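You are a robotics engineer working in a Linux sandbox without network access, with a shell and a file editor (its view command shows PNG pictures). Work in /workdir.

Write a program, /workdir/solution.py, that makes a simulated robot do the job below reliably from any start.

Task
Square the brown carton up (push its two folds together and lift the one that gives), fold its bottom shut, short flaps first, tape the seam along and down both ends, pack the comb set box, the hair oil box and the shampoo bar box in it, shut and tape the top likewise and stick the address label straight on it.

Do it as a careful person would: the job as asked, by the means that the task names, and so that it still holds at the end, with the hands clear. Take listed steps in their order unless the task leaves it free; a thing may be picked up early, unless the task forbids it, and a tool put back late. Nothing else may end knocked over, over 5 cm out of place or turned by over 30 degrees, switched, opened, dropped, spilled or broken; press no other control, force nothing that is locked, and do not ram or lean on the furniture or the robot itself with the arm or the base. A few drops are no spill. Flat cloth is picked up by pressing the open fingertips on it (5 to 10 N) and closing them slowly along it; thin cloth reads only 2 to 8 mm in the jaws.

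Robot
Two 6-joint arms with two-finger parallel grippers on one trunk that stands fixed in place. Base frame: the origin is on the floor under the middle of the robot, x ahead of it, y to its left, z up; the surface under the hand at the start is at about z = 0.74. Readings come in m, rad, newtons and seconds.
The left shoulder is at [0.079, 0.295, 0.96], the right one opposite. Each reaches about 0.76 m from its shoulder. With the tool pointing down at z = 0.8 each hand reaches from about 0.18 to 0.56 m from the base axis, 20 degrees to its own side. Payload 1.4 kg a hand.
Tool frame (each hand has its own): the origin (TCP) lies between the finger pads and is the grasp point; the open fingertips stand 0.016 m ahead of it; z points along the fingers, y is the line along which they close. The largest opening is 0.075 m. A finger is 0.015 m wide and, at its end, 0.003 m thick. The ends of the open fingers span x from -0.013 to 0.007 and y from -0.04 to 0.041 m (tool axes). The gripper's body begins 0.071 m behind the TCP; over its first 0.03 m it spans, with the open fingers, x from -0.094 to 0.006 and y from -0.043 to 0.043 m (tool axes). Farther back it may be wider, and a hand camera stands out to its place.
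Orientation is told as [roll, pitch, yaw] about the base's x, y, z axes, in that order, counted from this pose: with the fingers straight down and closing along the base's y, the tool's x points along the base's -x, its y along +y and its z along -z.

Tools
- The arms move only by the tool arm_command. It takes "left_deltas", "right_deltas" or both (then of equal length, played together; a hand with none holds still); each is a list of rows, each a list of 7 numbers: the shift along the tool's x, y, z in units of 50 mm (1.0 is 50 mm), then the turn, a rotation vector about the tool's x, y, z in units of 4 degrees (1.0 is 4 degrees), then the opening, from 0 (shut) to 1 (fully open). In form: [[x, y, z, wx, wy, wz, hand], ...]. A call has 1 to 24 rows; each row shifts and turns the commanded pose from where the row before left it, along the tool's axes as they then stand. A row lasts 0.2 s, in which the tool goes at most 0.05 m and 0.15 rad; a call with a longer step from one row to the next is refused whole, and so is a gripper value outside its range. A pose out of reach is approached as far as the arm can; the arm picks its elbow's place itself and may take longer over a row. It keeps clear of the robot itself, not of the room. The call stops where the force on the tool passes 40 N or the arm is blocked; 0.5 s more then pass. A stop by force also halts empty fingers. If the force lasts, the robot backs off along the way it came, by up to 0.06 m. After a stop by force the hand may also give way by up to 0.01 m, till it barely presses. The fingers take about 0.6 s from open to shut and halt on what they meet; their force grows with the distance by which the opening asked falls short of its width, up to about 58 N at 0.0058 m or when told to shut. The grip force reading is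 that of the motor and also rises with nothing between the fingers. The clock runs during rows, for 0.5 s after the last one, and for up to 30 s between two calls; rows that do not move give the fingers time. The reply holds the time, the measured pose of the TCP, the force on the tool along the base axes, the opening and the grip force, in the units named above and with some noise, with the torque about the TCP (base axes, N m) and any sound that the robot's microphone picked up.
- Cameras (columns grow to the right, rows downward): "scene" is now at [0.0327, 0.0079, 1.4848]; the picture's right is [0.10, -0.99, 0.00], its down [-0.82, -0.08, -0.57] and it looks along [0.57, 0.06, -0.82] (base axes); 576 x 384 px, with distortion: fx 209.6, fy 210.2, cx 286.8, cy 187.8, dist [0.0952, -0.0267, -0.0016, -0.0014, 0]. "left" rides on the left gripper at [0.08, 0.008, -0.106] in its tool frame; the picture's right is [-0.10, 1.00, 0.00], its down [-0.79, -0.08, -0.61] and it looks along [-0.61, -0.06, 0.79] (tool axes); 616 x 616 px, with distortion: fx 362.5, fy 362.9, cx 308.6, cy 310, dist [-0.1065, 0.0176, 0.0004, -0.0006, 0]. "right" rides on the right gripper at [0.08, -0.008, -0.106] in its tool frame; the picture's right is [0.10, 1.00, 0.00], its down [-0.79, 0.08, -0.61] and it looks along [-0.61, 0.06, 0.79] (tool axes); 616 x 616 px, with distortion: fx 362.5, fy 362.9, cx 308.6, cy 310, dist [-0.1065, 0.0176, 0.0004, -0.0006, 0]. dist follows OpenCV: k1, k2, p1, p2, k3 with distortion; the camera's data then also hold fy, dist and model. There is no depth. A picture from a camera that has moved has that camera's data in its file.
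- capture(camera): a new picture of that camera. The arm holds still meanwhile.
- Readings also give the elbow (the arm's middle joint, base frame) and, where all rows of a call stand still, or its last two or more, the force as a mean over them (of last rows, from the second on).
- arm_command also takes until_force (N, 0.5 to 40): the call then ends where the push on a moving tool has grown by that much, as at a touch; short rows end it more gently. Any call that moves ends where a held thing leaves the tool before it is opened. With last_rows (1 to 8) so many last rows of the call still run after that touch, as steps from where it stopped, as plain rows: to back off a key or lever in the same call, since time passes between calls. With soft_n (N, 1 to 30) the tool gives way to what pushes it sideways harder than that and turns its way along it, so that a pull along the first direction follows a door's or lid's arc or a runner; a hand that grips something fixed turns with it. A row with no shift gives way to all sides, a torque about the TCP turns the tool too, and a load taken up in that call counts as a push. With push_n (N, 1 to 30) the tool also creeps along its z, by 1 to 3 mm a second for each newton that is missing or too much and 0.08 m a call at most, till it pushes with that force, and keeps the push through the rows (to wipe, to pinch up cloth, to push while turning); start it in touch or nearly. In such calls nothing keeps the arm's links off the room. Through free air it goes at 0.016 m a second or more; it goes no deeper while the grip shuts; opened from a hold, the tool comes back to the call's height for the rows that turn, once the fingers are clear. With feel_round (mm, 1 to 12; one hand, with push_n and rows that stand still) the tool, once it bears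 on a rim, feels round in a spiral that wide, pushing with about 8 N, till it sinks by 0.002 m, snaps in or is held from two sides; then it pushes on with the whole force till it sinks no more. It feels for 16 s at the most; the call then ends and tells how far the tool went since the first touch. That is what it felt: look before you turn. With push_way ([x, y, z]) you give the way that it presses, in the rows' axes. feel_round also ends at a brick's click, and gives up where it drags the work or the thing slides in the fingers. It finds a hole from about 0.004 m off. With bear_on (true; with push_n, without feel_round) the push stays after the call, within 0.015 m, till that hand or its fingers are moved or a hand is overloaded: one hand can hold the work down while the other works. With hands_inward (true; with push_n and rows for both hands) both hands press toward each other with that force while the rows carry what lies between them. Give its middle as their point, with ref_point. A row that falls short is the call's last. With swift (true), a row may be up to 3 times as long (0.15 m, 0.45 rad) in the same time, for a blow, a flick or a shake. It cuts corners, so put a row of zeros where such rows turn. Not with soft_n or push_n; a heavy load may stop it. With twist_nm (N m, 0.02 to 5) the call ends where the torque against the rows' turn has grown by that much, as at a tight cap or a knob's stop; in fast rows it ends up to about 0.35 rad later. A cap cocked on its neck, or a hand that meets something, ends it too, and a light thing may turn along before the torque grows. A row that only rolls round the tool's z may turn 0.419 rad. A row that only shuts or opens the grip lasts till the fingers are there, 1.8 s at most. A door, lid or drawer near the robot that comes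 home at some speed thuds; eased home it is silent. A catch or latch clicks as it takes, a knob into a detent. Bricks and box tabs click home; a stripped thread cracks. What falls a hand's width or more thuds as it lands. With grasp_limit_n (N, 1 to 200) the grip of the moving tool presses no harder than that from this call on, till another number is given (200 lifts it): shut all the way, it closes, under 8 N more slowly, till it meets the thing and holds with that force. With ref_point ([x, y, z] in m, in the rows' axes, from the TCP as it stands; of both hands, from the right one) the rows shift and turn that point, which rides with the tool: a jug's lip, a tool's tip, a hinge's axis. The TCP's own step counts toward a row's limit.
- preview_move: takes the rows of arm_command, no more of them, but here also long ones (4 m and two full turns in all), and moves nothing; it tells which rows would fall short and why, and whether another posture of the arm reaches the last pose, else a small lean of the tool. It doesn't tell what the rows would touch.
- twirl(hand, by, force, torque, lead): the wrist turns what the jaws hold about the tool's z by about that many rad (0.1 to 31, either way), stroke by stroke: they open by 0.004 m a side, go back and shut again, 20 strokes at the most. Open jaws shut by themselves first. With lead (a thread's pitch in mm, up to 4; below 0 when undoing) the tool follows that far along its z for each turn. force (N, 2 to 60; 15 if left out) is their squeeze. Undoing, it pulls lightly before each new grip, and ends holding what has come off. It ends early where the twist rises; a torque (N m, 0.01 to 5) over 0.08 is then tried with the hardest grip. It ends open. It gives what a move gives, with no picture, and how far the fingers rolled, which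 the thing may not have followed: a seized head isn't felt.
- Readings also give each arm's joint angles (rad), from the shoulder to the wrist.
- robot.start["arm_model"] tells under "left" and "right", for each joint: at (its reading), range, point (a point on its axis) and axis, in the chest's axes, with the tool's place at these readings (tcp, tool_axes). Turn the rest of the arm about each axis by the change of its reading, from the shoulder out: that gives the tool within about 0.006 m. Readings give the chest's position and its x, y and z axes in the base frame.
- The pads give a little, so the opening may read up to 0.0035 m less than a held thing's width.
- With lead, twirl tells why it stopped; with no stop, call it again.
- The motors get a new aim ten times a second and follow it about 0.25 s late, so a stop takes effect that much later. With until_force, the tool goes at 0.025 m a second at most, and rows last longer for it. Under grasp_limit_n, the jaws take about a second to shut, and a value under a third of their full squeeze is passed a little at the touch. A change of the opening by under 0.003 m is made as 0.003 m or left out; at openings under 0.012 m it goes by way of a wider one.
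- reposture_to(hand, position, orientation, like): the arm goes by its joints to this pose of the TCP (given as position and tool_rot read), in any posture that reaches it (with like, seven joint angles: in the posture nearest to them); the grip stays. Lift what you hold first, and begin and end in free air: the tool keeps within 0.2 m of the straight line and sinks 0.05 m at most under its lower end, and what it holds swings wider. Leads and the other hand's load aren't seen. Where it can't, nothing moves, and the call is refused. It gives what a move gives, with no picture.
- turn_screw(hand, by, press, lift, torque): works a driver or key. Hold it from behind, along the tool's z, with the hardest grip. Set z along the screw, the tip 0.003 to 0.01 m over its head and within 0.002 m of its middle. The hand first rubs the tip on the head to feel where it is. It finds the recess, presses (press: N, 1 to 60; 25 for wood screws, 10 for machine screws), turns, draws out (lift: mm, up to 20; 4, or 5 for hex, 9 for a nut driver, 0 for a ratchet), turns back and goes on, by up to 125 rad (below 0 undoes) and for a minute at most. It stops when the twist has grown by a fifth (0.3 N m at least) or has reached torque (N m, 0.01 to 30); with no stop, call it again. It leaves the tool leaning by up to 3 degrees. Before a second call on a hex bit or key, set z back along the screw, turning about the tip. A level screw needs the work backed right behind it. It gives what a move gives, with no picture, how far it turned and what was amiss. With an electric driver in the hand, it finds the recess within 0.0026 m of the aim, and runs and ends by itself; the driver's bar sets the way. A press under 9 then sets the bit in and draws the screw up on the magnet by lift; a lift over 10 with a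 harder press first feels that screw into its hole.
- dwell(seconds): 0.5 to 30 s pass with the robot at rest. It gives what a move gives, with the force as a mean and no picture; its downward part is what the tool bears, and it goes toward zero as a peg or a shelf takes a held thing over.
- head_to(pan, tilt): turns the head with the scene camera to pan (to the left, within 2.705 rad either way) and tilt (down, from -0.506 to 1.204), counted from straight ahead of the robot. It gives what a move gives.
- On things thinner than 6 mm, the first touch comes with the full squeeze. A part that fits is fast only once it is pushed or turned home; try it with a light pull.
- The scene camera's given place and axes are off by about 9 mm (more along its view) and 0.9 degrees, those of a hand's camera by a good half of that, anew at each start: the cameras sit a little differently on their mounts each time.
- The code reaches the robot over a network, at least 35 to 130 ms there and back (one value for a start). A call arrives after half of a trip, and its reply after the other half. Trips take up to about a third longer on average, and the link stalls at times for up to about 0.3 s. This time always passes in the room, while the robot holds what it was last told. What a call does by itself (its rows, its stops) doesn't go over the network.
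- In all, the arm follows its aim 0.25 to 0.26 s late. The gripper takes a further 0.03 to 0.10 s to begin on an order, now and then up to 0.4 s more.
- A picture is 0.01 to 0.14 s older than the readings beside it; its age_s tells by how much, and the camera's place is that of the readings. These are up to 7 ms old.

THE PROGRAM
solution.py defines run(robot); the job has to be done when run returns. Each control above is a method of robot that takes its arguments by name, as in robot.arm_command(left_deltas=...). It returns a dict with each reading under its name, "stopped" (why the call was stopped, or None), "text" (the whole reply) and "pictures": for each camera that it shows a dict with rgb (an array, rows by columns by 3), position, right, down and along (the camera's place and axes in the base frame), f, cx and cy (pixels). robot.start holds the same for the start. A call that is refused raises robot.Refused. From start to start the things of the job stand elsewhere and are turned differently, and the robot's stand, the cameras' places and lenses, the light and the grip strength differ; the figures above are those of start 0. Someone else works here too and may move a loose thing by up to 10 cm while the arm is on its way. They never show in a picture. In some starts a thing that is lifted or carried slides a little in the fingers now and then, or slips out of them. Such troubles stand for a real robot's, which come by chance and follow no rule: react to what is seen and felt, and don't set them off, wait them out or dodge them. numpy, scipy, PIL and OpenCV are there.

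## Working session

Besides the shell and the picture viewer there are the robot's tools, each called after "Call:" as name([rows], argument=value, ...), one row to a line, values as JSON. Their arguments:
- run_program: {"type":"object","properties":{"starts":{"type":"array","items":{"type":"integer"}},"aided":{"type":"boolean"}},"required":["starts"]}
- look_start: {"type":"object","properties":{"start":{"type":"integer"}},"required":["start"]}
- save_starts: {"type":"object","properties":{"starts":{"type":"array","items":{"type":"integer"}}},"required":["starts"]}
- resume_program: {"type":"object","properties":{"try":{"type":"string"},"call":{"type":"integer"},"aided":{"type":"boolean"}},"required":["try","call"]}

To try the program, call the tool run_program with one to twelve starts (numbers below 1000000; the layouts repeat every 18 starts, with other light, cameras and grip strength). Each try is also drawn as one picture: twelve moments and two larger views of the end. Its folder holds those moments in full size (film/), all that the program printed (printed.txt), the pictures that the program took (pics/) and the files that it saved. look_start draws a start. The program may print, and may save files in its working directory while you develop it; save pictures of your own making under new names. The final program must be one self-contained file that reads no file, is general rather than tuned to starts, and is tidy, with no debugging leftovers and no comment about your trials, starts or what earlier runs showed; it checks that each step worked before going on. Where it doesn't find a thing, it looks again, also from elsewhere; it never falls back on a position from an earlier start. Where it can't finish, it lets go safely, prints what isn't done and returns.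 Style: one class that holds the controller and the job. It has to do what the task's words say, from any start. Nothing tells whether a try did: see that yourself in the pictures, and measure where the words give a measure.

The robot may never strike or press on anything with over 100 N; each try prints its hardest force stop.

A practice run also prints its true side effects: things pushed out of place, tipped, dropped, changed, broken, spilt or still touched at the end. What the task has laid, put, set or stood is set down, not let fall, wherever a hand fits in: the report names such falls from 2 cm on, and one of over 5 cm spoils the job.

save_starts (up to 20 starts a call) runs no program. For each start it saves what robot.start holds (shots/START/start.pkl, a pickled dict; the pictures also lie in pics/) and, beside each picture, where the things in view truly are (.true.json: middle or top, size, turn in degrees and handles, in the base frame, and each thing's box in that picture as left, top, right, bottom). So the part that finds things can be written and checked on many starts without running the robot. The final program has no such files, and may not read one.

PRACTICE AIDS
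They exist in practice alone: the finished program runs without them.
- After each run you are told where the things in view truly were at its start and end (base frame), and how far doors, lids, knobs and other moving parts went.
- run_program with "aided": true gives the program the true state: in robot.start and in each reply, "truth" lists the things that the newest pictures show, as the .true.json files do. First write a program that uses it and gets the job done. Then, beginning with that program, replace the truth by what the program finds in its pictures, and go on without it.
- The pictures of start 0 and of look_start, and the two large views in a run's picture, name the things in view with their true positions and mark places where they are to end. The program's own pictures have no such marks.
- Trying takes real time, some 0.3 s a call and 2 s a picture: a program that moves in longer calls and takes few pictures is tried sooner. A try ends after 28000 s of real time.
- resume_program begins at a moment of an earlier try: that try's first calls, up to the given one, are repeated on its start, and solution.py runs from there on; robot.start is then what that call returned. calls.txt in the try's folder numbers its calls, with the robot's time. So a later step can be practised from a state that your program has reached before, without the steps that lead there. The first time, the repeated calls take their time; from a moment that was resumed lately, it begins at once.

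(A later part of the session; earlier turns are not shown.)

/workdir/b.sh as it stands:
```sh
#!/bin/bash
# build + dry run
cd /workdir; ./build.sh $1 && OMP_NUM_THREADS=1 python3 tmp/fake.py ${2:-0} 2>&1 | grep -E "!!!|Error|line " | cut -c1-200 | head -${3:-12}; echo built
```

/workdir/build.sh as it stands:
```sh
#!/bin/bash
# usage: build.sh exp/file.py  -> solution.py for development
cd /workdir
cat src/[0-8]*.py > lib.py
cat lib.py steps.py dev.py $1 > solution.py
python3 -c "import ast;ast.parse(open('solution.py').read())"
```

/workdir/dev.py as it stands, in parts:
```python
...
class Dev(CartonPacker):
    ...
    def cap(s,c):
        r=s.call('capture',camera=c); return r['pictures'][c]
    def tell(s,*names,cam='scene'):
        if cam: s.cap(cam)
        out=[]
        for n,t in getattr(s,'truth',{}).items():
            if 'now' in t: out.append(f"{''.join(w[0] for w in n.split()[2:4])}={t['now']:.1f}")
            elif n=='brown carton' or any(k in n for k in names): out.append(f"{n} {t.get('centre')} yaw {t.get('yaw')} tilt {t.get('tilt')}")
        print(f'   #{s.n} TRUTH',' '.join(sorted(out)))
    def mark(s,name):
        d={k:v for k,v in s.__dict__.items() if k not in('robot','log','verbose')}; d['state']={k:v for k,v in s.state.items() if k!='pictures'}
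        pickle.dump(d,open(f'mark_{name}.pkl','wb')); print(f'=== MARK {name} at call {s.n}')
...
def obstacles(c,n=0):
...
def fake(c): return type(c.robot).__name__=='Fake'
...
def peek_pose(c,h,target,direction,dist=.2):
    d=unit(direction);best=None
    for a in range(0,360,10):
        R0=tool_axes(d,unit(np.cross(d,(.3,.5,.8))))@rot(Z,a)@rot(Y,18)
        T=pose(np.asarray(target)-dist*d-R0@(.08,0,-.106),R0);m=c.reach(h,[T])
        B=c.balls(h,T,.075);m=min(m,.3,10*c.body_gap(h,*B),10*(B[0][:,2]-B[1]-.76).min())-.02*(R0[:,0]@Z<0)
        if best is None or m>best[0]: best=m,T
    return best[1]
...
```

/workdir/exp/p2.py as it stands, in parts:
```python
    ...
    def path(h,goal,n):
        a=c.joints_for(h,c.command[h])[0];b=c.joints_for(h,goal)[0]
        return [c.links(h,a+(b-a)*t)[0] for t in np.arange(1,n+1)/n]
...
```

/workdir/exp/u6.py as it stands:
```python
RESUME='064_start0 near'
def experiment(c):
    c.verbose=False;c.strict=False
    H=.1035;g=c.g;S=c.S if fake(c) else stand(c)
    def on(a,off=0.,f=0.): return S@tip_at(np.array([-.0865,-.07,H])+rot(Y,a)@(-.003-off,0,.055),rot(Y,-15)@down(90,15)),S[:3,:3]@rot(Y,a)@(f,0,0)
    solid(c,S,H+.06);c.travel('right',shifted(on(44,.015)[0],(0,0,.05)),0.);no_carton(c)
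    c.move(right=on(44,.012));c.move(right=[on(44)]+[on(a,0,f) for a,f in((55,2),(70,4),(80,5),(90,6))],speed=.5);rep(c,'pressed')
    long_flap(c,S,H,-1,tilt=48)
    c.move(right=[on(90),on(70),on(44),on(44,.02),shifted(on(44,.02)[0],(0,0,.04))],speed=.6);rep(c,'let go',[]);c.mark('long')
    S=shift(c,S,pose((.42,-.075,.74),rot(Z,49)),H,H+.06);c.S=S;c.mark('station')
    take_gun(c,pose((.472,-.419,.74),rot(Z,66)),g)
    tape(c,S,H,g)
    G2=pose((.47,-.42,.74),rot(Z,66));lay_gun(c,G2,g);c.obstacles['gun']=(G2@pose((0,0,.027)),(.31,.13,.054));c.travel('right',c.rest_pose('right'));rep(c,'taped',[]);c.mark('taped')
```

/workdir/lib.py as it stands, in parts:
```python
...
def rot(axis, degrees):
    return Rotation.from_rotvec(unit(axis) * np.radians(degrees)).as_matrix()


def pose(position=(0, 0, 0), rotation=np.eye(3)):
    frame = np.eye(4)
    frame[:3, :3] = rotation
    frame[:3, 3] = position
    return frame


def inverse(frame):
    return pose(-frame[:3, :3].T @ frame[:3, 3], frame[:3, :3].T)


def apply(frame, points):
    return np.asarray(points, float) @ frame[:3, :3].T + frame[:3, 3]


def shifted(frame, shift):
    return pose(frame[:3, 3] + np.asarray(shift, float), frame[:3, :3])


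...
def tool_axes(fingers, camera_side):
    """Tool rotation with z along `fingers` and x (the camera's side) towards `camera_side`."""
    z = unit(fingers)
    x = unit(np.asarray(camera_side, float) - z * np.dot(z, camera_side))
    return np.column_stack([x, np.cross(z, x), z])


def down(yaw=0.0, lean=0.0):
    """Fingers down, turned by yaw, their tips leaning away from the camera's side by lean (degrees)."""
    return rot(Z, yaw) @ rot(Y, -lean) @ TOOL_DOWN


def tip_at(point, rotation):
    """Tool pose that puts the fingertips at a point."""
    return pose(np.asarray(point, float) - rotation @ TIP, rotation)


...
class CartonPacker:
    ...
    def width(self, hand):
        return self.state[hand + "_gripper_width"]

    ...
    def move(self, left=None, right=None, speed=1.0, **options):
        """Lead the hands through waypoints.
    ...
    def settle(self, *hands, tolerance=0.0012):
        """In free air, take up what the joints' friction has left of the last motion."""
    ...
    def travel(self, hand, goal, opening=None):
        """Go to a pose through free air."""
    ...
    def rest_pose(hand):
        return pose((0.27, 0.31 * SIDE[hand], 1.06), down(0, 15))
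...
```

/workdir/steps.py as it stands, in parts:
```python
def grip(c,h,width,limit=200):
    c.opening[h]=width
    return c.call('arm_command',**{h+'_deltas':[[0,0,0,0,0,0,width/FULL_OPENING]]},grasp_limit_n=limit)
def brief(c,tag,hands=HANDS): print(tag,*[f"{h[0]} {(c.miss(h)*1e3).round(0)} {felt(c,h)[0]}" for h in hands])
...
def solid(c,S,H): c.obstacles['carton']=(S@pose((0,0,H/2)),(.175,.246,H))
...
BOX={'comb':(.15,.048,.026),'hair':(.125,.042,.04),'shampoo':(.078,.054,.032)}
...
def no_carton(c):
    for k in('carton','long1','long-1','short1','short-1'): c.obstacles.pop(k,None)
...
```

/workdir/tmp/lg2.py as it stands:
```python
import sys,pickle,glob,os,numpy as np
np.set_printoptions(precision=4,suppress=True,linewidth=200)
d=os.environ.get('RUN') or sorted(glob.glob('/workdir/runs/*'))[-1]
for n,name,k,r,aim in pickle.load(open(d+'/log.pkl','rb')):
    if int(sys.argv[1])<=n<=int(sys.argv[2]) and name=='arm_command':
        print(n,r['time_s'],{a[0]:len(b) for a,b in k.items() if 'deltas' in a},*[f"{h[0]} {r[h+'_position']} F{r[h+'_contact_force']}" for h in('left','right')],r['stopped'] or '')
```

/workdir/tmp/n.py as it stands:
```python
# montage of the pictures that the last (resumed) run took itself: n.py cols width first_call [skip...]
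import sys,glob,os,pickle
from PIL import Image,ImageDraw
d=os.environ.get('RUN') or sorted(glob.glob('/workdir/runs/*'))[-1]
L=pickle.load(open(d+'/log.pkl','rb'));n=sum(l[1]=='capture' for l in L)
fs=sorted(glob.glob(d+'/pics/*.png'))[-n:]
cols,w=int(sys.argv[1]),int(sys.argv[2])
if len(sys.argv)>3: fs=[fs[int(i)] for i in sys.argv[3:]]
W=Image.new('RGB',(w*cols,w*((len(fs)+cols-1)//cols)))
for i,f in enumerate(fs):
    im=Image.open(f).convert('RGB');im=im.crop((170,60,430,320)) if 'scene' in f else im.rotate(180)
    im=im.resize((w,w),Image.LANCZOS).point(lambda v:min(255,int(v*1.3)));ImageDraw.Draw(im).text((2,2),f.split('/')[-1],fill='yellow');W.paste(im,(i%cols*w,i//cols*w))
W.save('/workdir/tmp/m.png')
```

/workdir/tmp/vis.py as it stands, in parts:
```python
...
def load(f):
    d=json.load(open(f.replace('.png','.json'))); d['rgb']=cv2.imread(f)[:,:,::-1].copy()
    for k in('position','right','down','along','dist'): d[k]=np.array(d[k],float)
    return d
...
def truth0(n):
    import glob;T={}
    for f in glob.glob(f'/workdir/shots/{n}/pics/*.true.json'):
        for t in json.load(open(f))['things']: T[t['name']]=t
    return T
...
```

```bash
cd /workdir
cat > exp/v1.py <<'E'
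RESUME='065_start0 taped'
def experiment(c):
    c.verbose=False;c.strict=False;h='left'
    S=c.S;H=.1035;solid(c,S,H)
    def pk(h,t,d,dist=.17): c.travel(h,peek_pose(c,h,t,d,dist),.075);c.cap(h)
    c.obstacles['shampoo']=(pose((.516,.18,.756),rot(Z,-90)),BOX['shampoo'])
    pk('right',apply(S,(0,-.124,H-.03)),S[:3,:3]@(.6,.5,-.55));c.travel('right',c.rest_pose('right'))
    pk('left',apply(S,(0,.124,H-.02)),S[:3,:3]@(.1,-.7,-.6),.19)
    def tip(x,z): return tip_at((x,.18,z),down(0,20))
    c.travel(h,tip(.505,.80),.035);c.settle(h);c.move(left=tip(.505,.773),speed=.4);c.move(left=-5*Z)
    c.move(left=(tip(.45,.773),(-2.5,0,-5)),speed=.4);c.move(left=0*Z);c.move(left=tip(.45,.82));c.tell('shampoo')
    t=c.truth['shampoo bar box'];B=pose((*t['centre'][:2],.74),rot(Z,t['yaw']+90));g=tip_at((0,0,.032-.013),down(-90,16));del c.obstacles['shampoo']
    c.travel(h,shifted(B@g,(0,0,.05)),.07);c.settle(h);c.move(left=B@g,speed=.5);c.move(left=.06);grip(c,h,0.,9);print(c.width(h))
    B2=pose((.36,.38,.74));c.move(left=[shifted(B@g,(0,0,.04)),shifted(B2@g,(0,0,.04)),shifted(B2@g,(0,0,.002))],speed=.6);grip(c,h,.07);c.move(left=shifted(B2@g,(0,0,.06)))
    c.obstacles['shampoo']=(shifted(B2,(0,0,.016)),(.054,.078,.032));c.tell('shampoo')
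    L=pose((.606,.202,.815),rot(Z,9))
    def pinch(x,z=0.,p=0): return L@tip_at((x,0,z),rot(Y,p)@tool_axes(X,Y))
    c.travel(h,pinch(-.10,.02,15),.03);c.cap(h);c.move(left=pinch(-.075));c.settle(h);c.cap(h);c.mark('before')
    c.move(left=pinch(-.043),speed=.3);c.settle(h);c.cap(h);c.move(left=.012);grip(c,h,0.,200);brief(c,'shut',[h]);print(c.width(h));c.cap(h);c.mark('pinched')
    for x,z in((-.05,.004),(-.07,.012),(-.10,.025),(-.14,.05)):
        c.move(left=pinch(x,z),speed=.3);brief(c,x,[h]);c.cap(h);print(c.truth.get('address label'))
    c.cap('scene');c.mark('held')
E
./b.sh exp/v1.py
```

```text
!!! TIGHT B2=pose((.36,.38,.74));c.move(left=[shifted(B@g,(0,0,.04)),shifted(B2@ {'left wall': (-0.05, 21, 14)}
!!! TIGHT B2=pose((.36,.38,.74));c.move(left=[shifted(B@g,(0,0,.04)),shifted(B2@ {'left wall': (-0.05, 21, 0)}
!!! TIGHT stopped = self.move(**{hand: [(f, opening) for f in path]}, speed=1.25 {'left wall': (-0.042, 21, 0)}
!!! UNREACHABLE left row 2 of 3 -0.223 [0.5158 0.1897 0.815 ] [ 0.54  1.15  2.18 -1.76  2.27 -1.57]
!!! UNREACHABLE left row 0 of 4 -0.199 [0.5237 0.191  0.815 ] [ 0.53  1.16  2.15 -1.74  2.26 -1.57]
!!! UNREACHABLE left row 0 of 1 -0.127 [0.5474 0.1947 0.815 ] [ 0.49  1.16  2.07 -1.66  2.21 -1.57]
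!!! UNREACHABLE left row 0 of 1 -0.142 [0.5405 0.1937 0.819 ] [ 0.5   1.15  2.1  -1.68  2.23 -1.57]
!!! UNREACHABLE left row 2 of 3 -0.187 [0.5207 0.1905 0.827 ] [ 0.53  1.11  2.19 -1.72  2.26 -1.57]
!!! UNREACHABLE left row 3 of 4 -0.247 [0.4911 0.1858 0.84  ] [ 0.59  1.05  2.31 -1.78  2.32 -1.57]
!!! TIGHT c.move(left=pinch(x,z),speed=.3);brief(c,x,[h]);c.cap(h);print(c.truth {'left carton': (-0.002, 16, 3)}
!!! UNREACHABLE left row 4 of 5 -0.293 [0.4516 0.1796 0.865 ] [ 0.68  0.93  2.47 -1.83  2.41 -1.57]
!!! TIGHT c.move(left=pinch(x,z),speed=.3);brief(c,x,[h]);c.cap(h);print(c.truth {'left carton': (-0.007, 16, 1)}
built
```

```bash
cd /workdir && sed -i 's/B2=pose((.36,.38,.74))/B2=pose((.34,.28,.74))/; s/def pinch(x,z=0.,p=0)/def pinch(x,z=0.,p=25)/; s/pinch(-.10,.02,15)/pinch(-.09,.03,28)/; s/c.move(left=pinch(-.075));/c.move(left=pinch(-.07,.008));/; s/for x,z in((-.05,.004),(-.07,.012),(-.10,.025),(-.14,.05)):/for x,z in((-.043,.008),(-.04,.025),(-.04,.06),(-.07,.12)):/' exp/v1.py && ./b.sh exp/v1.py
```

```text
built
```

Call:
resume_program(try="065_start0", call=497, aided=true)

```text
start 0: the program ran to its end; ended at 775 s after 45 calls; force stops 0; side effects: post label is still touched; picture: runs/066_start0/film.png
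truly, at the start (base frame, m): brown carton middle [0.486, -0.035, 0.742], turned -89.0 degrees; comb set box middle [0.358, 0.193, 0.753], turned -91.0 degrees; brown carton inside top [0.441, -0.036, 0.828], turned -89.0 degrees; hair oil box middle [0.429, 0.188, 0.76], turned -95.0 degrees; shampoo bar box middle [0.516, 0.18, 0.756], turned -90.0 degrees; address label middle [0.606, 0.202, 0.815], turned -81.0 degrees; brown carton left bottom flap middle [0.395, -0.002, 0.749], turned to 0.0 degrees (shut 90.0, open 0.0); brown carton front bottom flap middle [0.392, -0.037, 0.742], turned to 0.0 degrees (shut 90.0, open 0.0); brown carton back bottom flap middle [0.396, -0.207, 0.752], turned to 0.0 degrees (shut 90.0, open 0.0); brown carton left wall middle [0.485, 0.0, 0.749], turned to 2.0 degrees (shut 90.0, open 0.0); brown carton back wall middle [0.489, -0.205, 0.752], turned to 178.0 degrees (shut 90.0, open 0.0); label feeder middle [0.632, 0.206, 0.777], turned -81.0 degrees; brown carton left top flap middle [0.575, 0.002, 0.749], turned to 0.0 degrees (shut 90.0, open 0.0); brown carton front top flap middle [0.58, -0.033, 0.742], turned to 0.0 degrees (shut 90.0, open 0.0); brown carton back top flap middle [0.583, -0.203, 0.752], turned to 0.0 degrees (shut 90.0, open 0.0)
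truly, at the end (base frame, m): brown carton middle [0.478, -0.008, 0.792], turned -43.0 degrees; shampoo bar box middle [0.535, 0.179, 0.756], turned -94.0 degrees; address label middle [0.566, 0.198, 0.908], turned -82.0 degrees; label feeder middle [0.632, 0.206, 0.777], turned -81.0 degrees; brown carton front top flap middle [0.449, -0.04, 0.843], turned to 90.2 degrees (shut 90.0, open 0.0); brown carton left top flap middle [0.363, -0.02, 0.833], turned to 98.2 degrees (shut 90.0, open 0.0); brown carton left wall middle [0.331, 0.008, 0.792], turned to 88.5 degrees (shut 90.0, open 0.0); brown carton front bottom flap middle [0.449, -0.04, 0.742], turned to 90.0 degrees (shut 90.0, open 0.0); brown carton back top flap middle [0.393, -0.108, 0.843], turned to 90.2 degrees (shut 90.0, open 0.0); brown carton back wall middle [0.364, -0.139, 0.792], turned to 91.5 degrees (shut 90.0, open 0.0); brown carton right top flap middle [0.478, -0.128, 0.839], turned to 90.0 degrees (shut 90.0, open 0.0); red tape gun middle [0.471, -0.42, 0.769], turned 65.0 degrees; brown carton right wall middle [0.511, -0.156, 0.792], turned to 88.5 degrees (shut 90.0, open 0.0); brown carton back bottom flap middle [0.393, -0.108, 0.742], turned to 90.0 degrees (shut 90.0, open 0.0)
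truly, parts that move: brown carton left bottom flap turns from 90 (shut) to 0 (open) degrees: 0 at the start, 0 to 89.8 on the way, 89.7 at the end; brown carton front bottom flap turns from 90 (shut) to 0 (open) degrees: 0 at the start, 0 to 90.1 on the way, 90 at the end; brown carton back bottom flap turns from 90 (shut) to 0 (open) degrees: 0 at the start, 0 to 90.1 on the way, 90 at the end; brown carton left wall turns from 90 (shut) to 0 (open) degrees: 2 at the start, 2 to 88.6 on the way, 88.5 at the end; brown carton back wall turns from 90 (shut) to 0 (open) degrees: 178 at the start, 91.4 to 178 on the way, 91.5 at the end; brown carton left top flap turns from 90 (shut) to 0 (open) degrees: 0 at the start, 0 to 98.3 on the way, 98.2 at the end; brown carton front top flap turns from 90 (shut) to 0 (open) degrees: 0 at the start, 0 to 90.2 on the way, 90.2 at the end; brown carton back top flap turns from 90 (shut) to 0 (open) degrees: 0 at the start, 0 to 90.3 on the way, 90.2 at the end
   #510 TRUTH brown carton [0.478, -0.008, 0.792] yaw -43.0 tilt 90 bt=90.2 bw=91.5 ft=90.2 lb=89.7 lt=98.2 lw=88.5 rt=90.0 rw=88.5 shampoo bar box [0.513, 0.18, 0.756] yaw -90.0 tilt 0
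0.0
   #519 TRUTH brown carton [0.478, -0.008, 0.792] yaw -43.0 tilt 90 bt=90.2 bw=91.5 ft=90.2 lb=89.7 lt=98.2 lw=88.5 rt=90.0 rw=88.5 shampoo bar box [0.535, 0.179, 0.756] yaw -94.0 tilt 0
=== MARK before at call 524
shut l [2. 1. 9.] [ 2.2  0.3 -2. ]
0.0003
=== MARK pinched at call 533
-0.043 l [2. 1. 5.] [ 0.9  0.2 -1.8]
{'name': 'address label', 'centre': [0.608, 0.202, 0.825], 'size': [0.076, 0.114, 0.0], 'yaw': -81.0, 'tilt': 5, 'foot_top_z': [0.815, 0.834]}
-0.04 l [ 1. -1.  0.] [ 1.4  0.4 -1.3]
{'name': 'address label', 'centre': [0.608, 0.2, 0.831], 'size': [0.076, 0.114, 0.0], 'yaw': -82.0, 'tilt': 17, 'foot_top_z': [0.815, 0.847]}
-0.04 l [ 0. -0. -1.] [ 1.2  0.4 -1.1]
{'name': 'address label', 'centre': [0.599, 0.2, 0.85], 'size': [0.076, 0.114, 0.0], 'yaw': -82.0, 'tilt': 37, 'foot_top_z': [0.818, 0.882]}
-0.07 l [-2. -0. -2.] [-0.7  0.1 -0.4]
{'name': 'address label', 'centre': [0.566, 0.198, 0.908], 'size': [0.076, 0.114, 0.0], 'yaw': -82.0, 'tilt': 37, 'foot_top_z': [0.876, 0.94]}
=== MARK held at call 542
```

```bash
cd /workdir && python3 tmp/n.py 4 340 0 1 6 7 8 10 11 12; cp tmp/m.png tmp/m1.png; python3 tmp/lg2.py 503 512 | cut -c1-90
```

```text
503 735.2 {'l': 13} l [0.4982, 0.1791, 0.8172] F[-5.5, 1.2, -0.3] r [0.2625, -0.308, 1.060
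504 736.0 {'l': 1} l [0.4991, 0.1788, 0.8172] F[-2.9, 0.9, 1.2] r [0.2625, -0.308, 1.0604]
505 736.9 {'l': 2} l [0.4983, 0.1787, 0.7905] F[-3.2, 2.0, 2.4] r [0.2625, -0.308, 1.0604]
506 737.7 {'l': 1} l [0.4974, 0.1791, 0.7892] F[-0.2, 1.0, 7.3] r [0.2625, -0.308, 1.0604]
507 739.2 {'l': 5} l [0.4063, 0.1873, 0.7666] F[3.5, 0.2, -1.9] r [0.2626, -0.308, 1.0605]
508 740.1 {'l': 1} l [0.4363, 0.1791, 0.7825] F[0.3, 0.4, 0.1] r [0.2626, -0.3081, 1.0605]
509 741.1 {'l': 2} l [0.4416, 0.1775, 0.8345] F[-0.6, 0.4, -3.4] r [0.2626, -0.3081, 1.060
511 745.3 {'l': 18} l [0.5091, 0.1874, 0.8265] F[-5.0, -0.7, -0.2] r [0.2625, -0.3082, 1.0
512 746.1 {'l': 1} l [0.5099, 0.187, 0.8266] F[-7.4, 1.1, -0.9] r [0.2625, -0.3082, 1.0609
```

View /workdir/tmp/m.png

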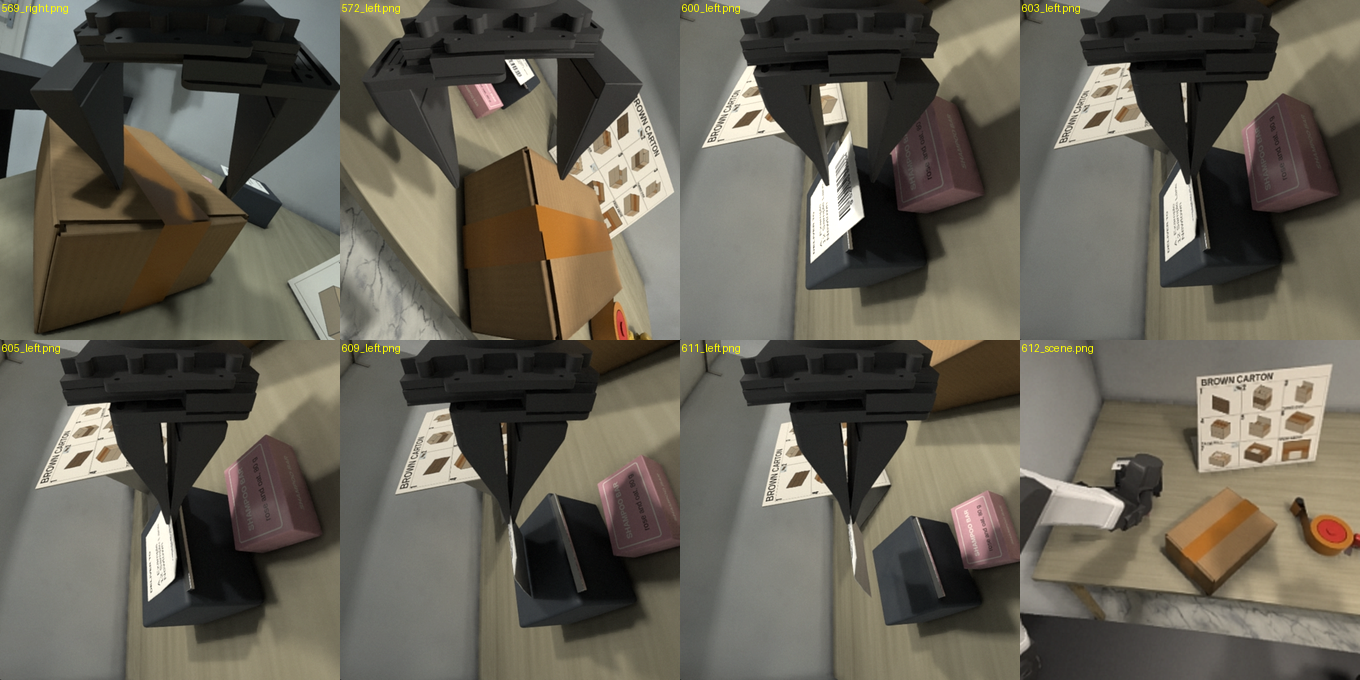

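```bash
cd /workdir
cat > tmp/r11.py <<'E'
import sys;sys.path.insert(0,'/workdir/tmp')
from vis import *
def F(t): return pose((*t['centre'][:2],.74),rot(Z,t['yaw']+90))
def rect(t,swap=True):
    s=t['size'];return apply(F(t),[(a*s[1]/2,b*s[0]/2,0) for a,b in((1,1),(1,-1),(-1,-1),(-1,1))])[:,:2]
def gap(A,B):
    def d(P,Q): return min(-cv2.pointPolygonTest(Q.astype(np.float32)*1000,tuple(map(float,p*1000)),True) for p in P)
    return min(d(A,B),d(B,A))
for n in range(18):
    T=truth0(n);k=['comb set box','hair oil box','shampoo bar box','address label','label feeder']
    if not all(x in T for x in k): print(n,[x for x in k if x not in T]);continue
    L=apply(inverse(F(T[k[2]])),T[k[3]]['centre'])
    print(n,'C',T['brown carton']['centre'],int(T['brown carton']['yaw']+90),*[f"{T[x]['centre'][:2]}{T[x]['yaw']+90:.0f}" for x in k[:4]],'gaps',[round(gap(rect(T[a]),rect(T[b]))) for a,b in zip(k[:3],k[1:4])],'lat',round(L[1],3))
E
python3 tmp/r11.py
```

```text
0 C [0.486, -0.035, 0.742] 1 [0.358, 0.193]-1 [0.429, 0.188]-5 [0.516, 0.18]0 [0.606, 0.202]9 gaps [22, 36, 3] lat 0.022
1 C [0.38, 0.006, 0.742] 3 [0.314, 0.233]1 [0.383, 0.217]4 [0.467, 0.212]-9 [0.554, 0.223]-4 gaps [20, 27, -1] lat 0.024
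2 C [0.424, -0.039, 0.742] 12 [0.336, 0.202]2 [0.43, 0.223]2 [0.511, 0.222]12 [0.595, 0.255]-1 gaps [50, 27, -2] lat 0.015Traceback (most recent call last):
  File "/workdir/tmp/r11.py", line 13, in <module>
    print(n,'C',T['brown carton']['centre'],int(T['brown carton']['yaw']+90),*[f"{T[x]['centre'][:2]}{T[x]['yaw']+90:.0f}" for x in k[:4]],'gaps',[round(gap(rect(T[a]),rect(T[b]))) for a,b in zip(k[:3],k[1:4])],'lat',round(L[1],3))
                ~^^^^^^^^^^^^^^^^
KeyError: 'brown carton'
```

```bash
cd /workdir && sed -i "s/T\['brown carton'\]\['centre'\],int(T\['brown carton'\]\['yaw'\]+90)/T.get('brown carton',{}).get('centre'),int(T.get('brown carton',{'yaw':-90})['yaw']+90)/; s/for n in range(18)/for n in range(3,18)/" tmp/r11.py && python3 tmp/r11.py
```

```text
3 C None 0 [0.345, 0.205]0 [0.412, 0.267]5 [0.505, 0.205]0 [0.599, 0.205]0 gaps [21, 40, 10] lat 0.0
4 C [0.445, 0.288, 0.742] 57 [0.221, 0.336]45 [0.226, 0.445]45 [0.302, 0.491]204 [0.364, 0.571]58 gaps [36, 26, 0] lat -0.048
5 C [0.456, -0.07, 0.742] -8 [0.304, 0.163]-4 [0.377, 0.196]2 [0.443, 0.161]1 [0.56, 0.176]-10 gaps [21, 16, 27] lat 0.013
6 ['label feeder']
7 ['label feeder']
8 C [0.366, 0.101, 0.742] 4 [0.261, 0.355]178 [0.337, 0.308]-3 [0.424, 0.287]-2 [0.506, 0.295]2 gaps [32, 39, -4] lat 0.011
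9 C [0.423, -0.051, 0.742] 5 [0.279, 0.196]22 [0.377, 0.177]8 [0.463, 0.181]164 [0.563, 0.205]-15 gaps [32, 24, 6] lat -0.051
10 C [0.337, -0.001, 0.742] -5 [0.232, 0.249]177 [0.345, 0.321]145 [0.377, 0.18]0 [0.501, 0.229]-1 gaps [34, 45, 39] lat 0.049
11 C [0.366, -0.064, 0.742] -10 [0.239, 0.234]171 [0.326, 0.175]-1 [0.409, 0.174]1 [0.511, 0.208]-22 gaps [42, 34, 8] lat 0.032
12 C [0.49, 0.0, 0.742] -9 [0.343, 0.225]192 [0.425, 0.255]0 [0.504, 0.261]-11 [0.607, 0.243]11 gaps [29, 24, 10] lat 0.002
13 C [0.305, -0.059, 0.742] -1 [0.201, 0.193]-6 [0.281, 0.167]6 [0.355, 0.201]5 [0.46, 0.175]23 gaps [25, 28, 9] lat -0.035
14 C None 0 [0.34, 0.193]12 [0.445, 0.19]1 [0.515, 0.263]4 [0.614, 0.204]7 gaps [46, 24, 9] lat -0.066
15 C [0.347, 0.016, 0.742] 10 [0.25, 0.243]6 [0.327, 0.26]-7 [0.41, 0.23]-9 [0.51, 0.25]0 gaps [20, 37, 10] lat 0.035
16 C [0.432, -0.041, 0.742] 8 [0.303, 0.173]-3 [0.414, 0.127]85 [0.444, 0.215]213 [0.563, 0.178]-3 gaps [26, 22, 19] lat 0.096
17 ['label feeder']
```

```bash
cd /workdir && grep -ho '"name": "goal[^}]*}' shots/0/pics/*.true.json | head -3; python3 -c "
import json;d=json.load(open('/workdir/shots/0/pics/000_scene.true.json'));print(d.keys(),[t['name'] for t in d['things']][:30])"
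cat > exp/v2.py <<'E'
RESUME='065_start0 taped'
def experiment(c):
    c.verbose=False;c.strict=False;h='left'
    S=c.S;H=.1035;solid(c,S,H)
    B=pose((.516,.18,.74));c.obstacles['shampoo']=(shifted(B,(0,0,.016)),(.054,.078,.032))
    def hook(x,z): return B@tip_at((.027+x,0,.032+z),rot(Y,45)@tool_axes(X,Y))
    c.travel(h,hook(-.025,.025),0.);del c.obstacles['shampoo'];c.settle(h)
    c.move(left=[hook(.008,.004),hook(.013,-.004)],speed=.3);brief(c,'hooked',[h]);c.cap(h);c.move(left=-3*Z)
    c.move(left=(hook(-.04,-.004),(-2,0,-3)),speed=.3);brief(c,'dragged',[h]);c.move(left=0*Z);c.move(left=hook(-.05,.02));c.tell('shampoo')
    t=c.truth['shampoo bar box'];B=pose((*t['centre'][:2],.74),rot(Z,t['yaw']+90));g=tip_at((0,0,.032-.013),down(-90,16))
    if fake(c): B=shifted(B,(-.05,0,0))
    c.obstacles['shampoo']=(shifted(B,(0,0,.016)),(.054,.078,.032))
    c.travel(h,shifted(B@g,(0,0,.04)),.07);del c.obstacles['shampoo'];c.settle(h);c.move(left=B@g,speed=.5);c.move(left=.06);grip(c,h,0.,9);print(c.width(h))
    B2=pose((.34,.28,.74));c.move(left=[shifted(B@g,(0,0,.04)),shifted(B2@g,(0,0,.04)),shifted(B2@g,(0,0,.002))],speed=.6);grip(c,h,.07);c.move(left=shifted(B2@g,(0,0,.06)))
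    c.obstacles['shampoo']=(shifted(B2,(0,0,.016)),(.054,.078,.032));c.tell('shampoo')
    L=pose((.606,.202,.815),rot(Z,9))
    def pinch(x,z=0.,p=25): return L@tip_at((x,0,z),rot(Y,p)@tool_axes(X,Y))
    c.travel(h,pinch(-.075,.008),.03);c.settle(h)
    c.move(left=pinch(-.043),speed=.3);c.settle(h);c.move(left=.012);grip(c,h,0.,200)
    c.move(left=[pinch(x,z) for x,z in((-.043,.008),(-.04,.025),(-.04,.06),(-.07,.12))],speed=.4)
    def lab(tag): c.cap('left');c.cap('scene');t=c.truth.get('address label');print(tag,t and (apply(inverse(S),t['centre']).round(3),t['yaw'],t['tilt'],t.get('foot_top_z')))
    def lay(y,z,p): return S@tip_at((.035,y,H+.002+z),rot(Z,-90)@rot(Y,p)@tool_axes(X,Y))
    c.carried[h]=np.array([(0,0,.06,.04),(0,0,.1,.04)])
    c.travel(h,lay(.035,.075,25));c.carried[h]=np.zeros((0,4));no_carton(c);c.settle(h);lab('above');c.mark('above')
    for y,z,p in((.03,.05,25),(.036,.03,27),(.041,.012,30),(.043,.004,32)):
        c.move(left=lay(y,z,p),speed=.3);lab(z)
    def dab(y,z): return S@tip_at((.035,y,H+.002+z),down(40,20))
    solid(c,S,H);c.travel('right',dab(-.045,.03),0.);no_carton(c)
    for y in(-.045,-.02): c.move(right=[dab(y,.01),dab(y,0),-5*Z,-5*Z,(0*Z,dab(y,0))],speed=.5)
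    c.move(right=[dab(-.02,.01),dab(-.01,.01),dab(-.01,0),-5*Z],speed=.5);lab('pressed');c.mark('pressed')
    c.move(left=.012);c.move(left=lay(.05,.004,32),speed=.2);lab('opened');c.move(left=[lay(.07,.004,32),lay(.1,.02,32)],speed=.2);lab('out')
    solid(c,S,H);c.travel('left',c.rest_pose('left'));no_carton(c);lab('away')
    c.move(right=[(dab(.05,0),S[:3,:3]@(0,2,-5))],speed=.3);c.move(right=[(0*Z,dab(.05,0)),dab(.05,.04)]);solid(c,S,H);c.travel('right',c.rest_pose('right'))
    c.travel(h,peek_pose(c,h,apply(S,(.035,0,H)),S[:3,:3]@(0,-.8,-.5),.2),.075);lab('end')
E
./b.sh exp/v2.py
```

```text
dict_keys(['time_s', 'things']) ['brown carton', 'comb set box', 'brown carton inside', 'hair oil box', 'shampoo bar box', 'address label', 'brown carton left bottom flap', 'brown carton front bottom flap', 'brown carton back bottom flap', 'brown carton left wall', 'brown carton back wall', 'label feeder', 'brown carton left top flap', 'brown carton front top flap', 'brown carton back top flap']
!!! TIGHT stopped = self.move(**{hand: [(f, opening) for f in path]}, speed=1.25 {'left shampoo': (-0.007, 8, 0)}
!!! TIGHT stopped = self.move(**{hand: [(f, opening) for f in path]}, speed=1.25 {'left carton': (-0.013, 0, 22)}
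built
```

Call:
resume_program(try="065_start0", call=497, aided=true)

```text
start 0: the program ran to its end; ended at 798 s after 65 calls; force stops 0; side effects: post carton is still touched; picture: runs/067_start0/film.png
truly, at the start (base frame, m): brown carton middle [0.486, -0.035, 0.742], turned -89.0 degrees; comb set box middle [0.358, 0.193, 0.753], turned -91.0 degrees; brown carton inside top [0.441, -0.036, 0.828], turned -89.0 degrees; hair oil box middle [0.429, 0.188, 0.76], turned -95.0 degrees; shampoo bar box middle [0.516, 0.18, 0.756], turned -90.0 degrees; address label middle [0.606, 0.202, 0.815], turned -81.0 degrees; brown carton left bottom flap middle [0.395, -0.002, 0.749], turned to 0.0 degrees (shut 90.0, open 0.0); brown carton front bottom flap middle [0.392, -0.037, 0.742], turned to 0.0 degrees (shut 90.0, open 0.0); brown carton back bottom flap middle [0.396, -0.207, 0.752], turned to 0.0 degrees (shut 90.0, open 0.0); brown carton left wall middle [0.485, 0.0, 0.749], turned to 2.0 degrees (shut 90.0, open 0.0); brown carton back wall middle [0.489, -0.205, 0.752], turned to 178.0 degrees (shut 90.0, open 0.0); label feeder middle [0.632, 0.206, 0.777], turned -81.0 degrees; brown carton left top flap middle [0.575, 0.002, 0.749], turned to 0.0 degrees (shut 90.0, open 0.0); brown carton front top flap middle [0.58, -0.033, 0.742], turned to 0.0 degrees (shut 90.0, open 0.0); brown carton back top flap middle [0.583, -0.203, 0.752], turned to 0.0 degrees (shut 90.0, open 0.0)
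truly, at the end (base frame, m): brown carton middle [0.423, 0.014, 0.792], turned -29.0 degrees; shampoo bar box middle [0.339, 0.28, 0.756], turned -90.0 degrees; address label middle [0.397, -0.029, 0.845], turned -120.0 degrees; brown carton front top flap middle [0.402, -0.024, 0.843], turned to 90.2 degrees (shut 90.0, open 0.0); brown carton left top flap middle [0.314, -0.024, 0.833], turned to 98.1 degrees (shut 90.0, open 0.0); brown carton right top flap middle [0.451, -0.102, 0.839], turned to 89.9 degrees (shut 90.0, open 0.0); brown carton back top flap middle [0.364, -0.102, 0.843], turned to 90.2 degrees (shut 90.0, open 0.0); brown carton left wall middle [0.276, -0.004, 0.792], turned to 88.5 degrees (shut 90.0, open 0.0); brown carton right wall middle [0.489, -0.122, 0.792], turned to 88.5 degrees (shut 90.0, open 0.0); brown carton back bottom flap middle [0.364, -0.102, 0.742], turned to 90.0 degrees (shut 90.0, open 0.0); brown carton back wall middle [0.343, -0.14, 0.792], turned to 91.5 degrees (shut 90.0, open 0.0); label feeder middle [0.632, 0.206, 0.777], turned -81.0 degrees; red tape gun middle [0.471, -0.42, 0.769], turned 65.0 degrees
truly, parts that move: brown carton left bottom flap turns from 90 (shut) to 0 (open) degrees: 0 at the start, 0 to 89.7 on the way, 89.7 at the end; brown carton front bottom flap turns from 90 (shut) to 0 (open) degrees: 0 at the start, 0 to 90 on the way, 90 at the end; brown carton back bottom flap turns from 90 (shut) to 0 (open) degrees: 0 at the start, 0 to 90 on the way, 90 at the end; brown carton left wall turns from 90 (shut) to 0 (open) degrees: 2 at the start, 2 to 88.5 on the way, 88.5 at the end; brown carton back wall turns from 90 (shut) to 0 (open) degrees: 178 at the start, 91.5 to 178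 on the way, 91.5 at the end; brown carton left top flap turns from 90 (shut) to 0 (open) degrees: 0 at the start, 0 to 98.2 on the way, 98.1 at the end; brown carton front top flap turns from 90 (shut) to 0 (open) degrees: 0 at the start, 0 to 90.2 on the way, 90.2 at the end; brown carton back top flap turns from 90 (shut) to 0 (open) degrees: 0 at the start, 0 to 90.2 on the way, 90.2 at the end
hooked l [ 1. -0.  1.] [ 2.1  0.2 -1.5]
dragged l [-7.  1. -3.] [-0.3  0.1 -3.4]
   #506 TRUTH bb=90.0 brown carton [0.478, -0.009, 0.792] yaw -43.0 tilt 90 bt=90.2 bw=91.5 fb=90.0 ft=90.2 lt=98.2 lw=88.5 rt=90.0 rw=88.5 shampoo bar box [0.46, 0.183, 0.756] yaw -89.0 tilt 0
0.053
   #514 TRUTH bb=90.0 brown carton [0.478, -0.009, 0.792] yaw -43.0 tilt 90 bt=90.2 bw=91.5 fb=90.0 ft=90.2 lt=98.2 lw=88.5 rt=90.0 rw=88.5 shampoo bar box [0.339, 0.28, 0.756] yaw -90.0 tilt 0
above (array([0.036, 0.001, 0.155]), -133.0, 38, [0.863, 0.928])
=== MARK above at call 528
0.05 (array([ 0.035, -0.007,  0.133]), -133.0, 33, [0.845, 0.902])
0.03 (array([ 0.036, -0.003,  0.122]), -133.0, 17, [0.845, 0.879])
0.012 (array([ 0.036, -0.   ,  0.114]), -133.0, 1, [0.845, 0.864])
0.004 (array([ 0.036, -0.003,  0.114]), -133.0, 1, [0.845, 0.864])
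pressed (array([ 0.036, -0.003,  0.114]), -133.0, 0, [0.845, 0.864])
=== MARK pressed at call 546
opened (array([ 0.036, -0.001,  0.108]), -133.0, 0, [0.845, 0.851])
out (array([ 0.036, -0.001,  0.105]), -133.0, 0, [0.845, 0.845])
away (array([ 0.036, -0.001,  0.105]), -133.0, 0, [0.845, 0.845])
end (array([0.016, 0.045, 0.105]), -120.0, 0, [0.845, 0.845])
```

```bash
cd /workdir && python3 tmp/n.py 4 320 3 7 11 13 15 17 19 20; python3 tmp/lg2.py 555 570 | cut -c1-170
```

```text
557 786.8 {'r': 7} l [0.2623, 0.3098, 1.057] F[-0.8, -1.0, -2.1] r [0.4097, -0.0175, 0.8617] F[5.1, 0.0, 4.5] 
558 788.0 {'r': 3} l [0.2623, 0.3098, 1.0571] F[-0.3, -0.1, -2.4] r [0.4048, -0.0166, 0.8993] F[0.6, -0.8, -2.7] 
559 792.5 {'r': 20} l [0.2624, 0.3098, 1.0573] F[-0.9, -1.0, -0.3] r [0.2623, -0.305, 1.0575] F[-1.7, 0.9, -2.5] 
560 797.7 {'l': 23} l [0.4212, 0.0348, 0.8779] F[0.7, 1.2, 1.8] r [0.2615, -0.3051, 1.0571] F[0.4, 1.7, -0.5] 
```

View /workdir/tmp/m.png

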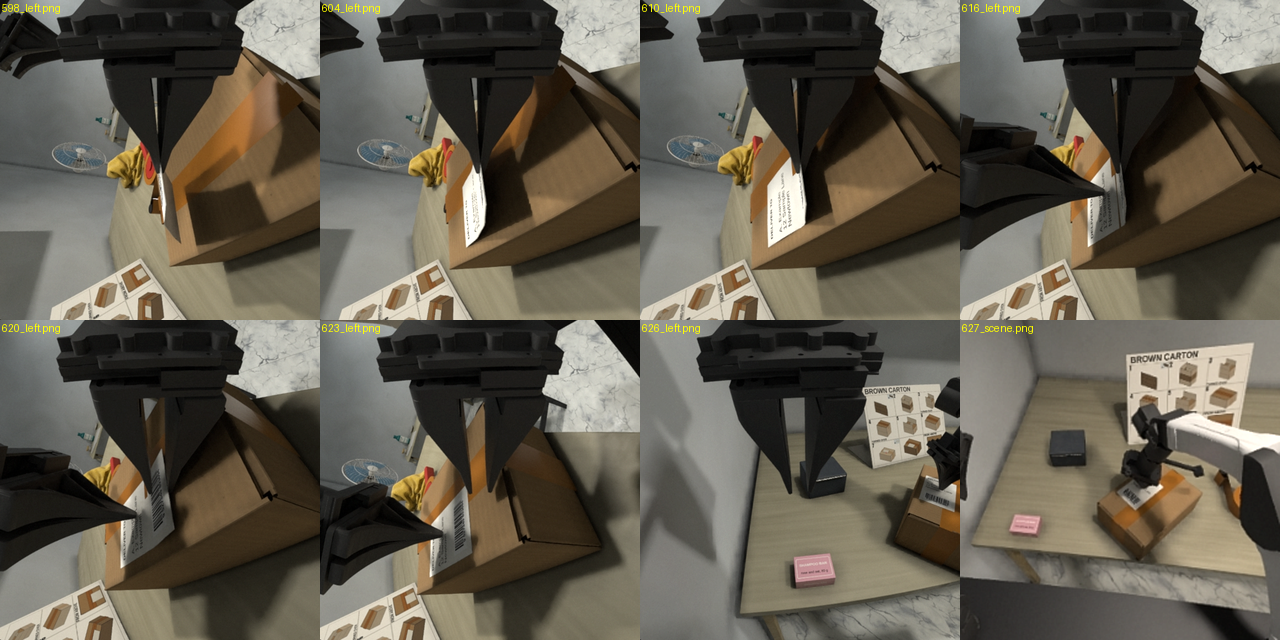

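```bash
cd /workdir
python3 - <<'E'
import cv2,numpy as np,glob
ims=[]
for n in range(18):
    im=cv2.imread(f'/workdir/shots/{n}/pics/000_scene.png')[40:300,90:500];im=cv2.resize(im,(328,208),interpolation=cv2.INTER_AREA);cv2.putText(im,str(n),(3,14),0,.5,(0,255,255));ims.append(im)
W=np.vstack([np.hstack((ims+[ims[0]*0]*2)[i*4:i*4+4]) for i in range(5)]);cv2.imwrite('/workdir/tmp/m.png',W)
E
ls shots; ls runs | head -12; cat exp/e3.py | head -30
```

```text
0
1
10
11
12
13
14
15
16
17
2
3
4
5
6
7
8
9
002_start0
003_start0
004_start0
005_start0
006_start0
007_start0
007_start1
007_start2
008_start0
009_start0
010_start0
011_start0
def experiment(c):
    c.verbose=False
    rng=np.random.default_rng(1)
    T=c.truth={x['name']:x for x in c.state['truth']}
    K=np.array(T['brown carton inside']['top'])+(.045,0,0); K[2]=.74
    park={'left':pose((.22,.22,1.0),down(0,10)),'right':pose((.2,-.45,1.0),down(0,10))}
    c.move(left=park['left'],right=park['right']); c.cap('scene')
    for h in HANDS:
        n=0
        while n<26:
            p=np.array([rng.uniform(.25,K[0]+.1),rng.uniform(-.2,.2) if h=='left' else rng.uniform(-.45,.08),rng.uniform(.87,1.05)])
            R=rot(Z,rng.uniform(-60,60))@rot(Y,-rng.uniform(-10,70))@down(rng.uniform(-110,110))
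            P=pose(p,R); cam=apply(P,(.08,0,-.106)); ax=R@unit((-.4,0,.9))
            if ax[2]>-.4: continue
            hit=cam+ax*(.74-cam[2])/ax[2]
            if np.linalg.norm(hit-K-(.03,.05 if h=='left' else -.1,0))>.17: continue
            path=[blend(c.aim[h],P,t) for t in np.linspace(0,1,12)]
            if c.reach(h,path)<.1: continue
            pts=np.array([apply(f,[(.08,0,-.106),(-.044,0,-.166),(-.09,0,-.07)]) for f in path]).reshape(-1,3)
            if pts[:,2].min()<.88 or pts[:,1].max()>.3 or ((pts[:,0]<.2)&(pts[:,2]<1.0)).any() or (h=='right' and pts[:,1].max()>.09): continue
            c.move(**{h:P}); c.cap(h); n+=1
            if n%4==0: c.cap('scene')
        c.move(**{h:park[h]})
```

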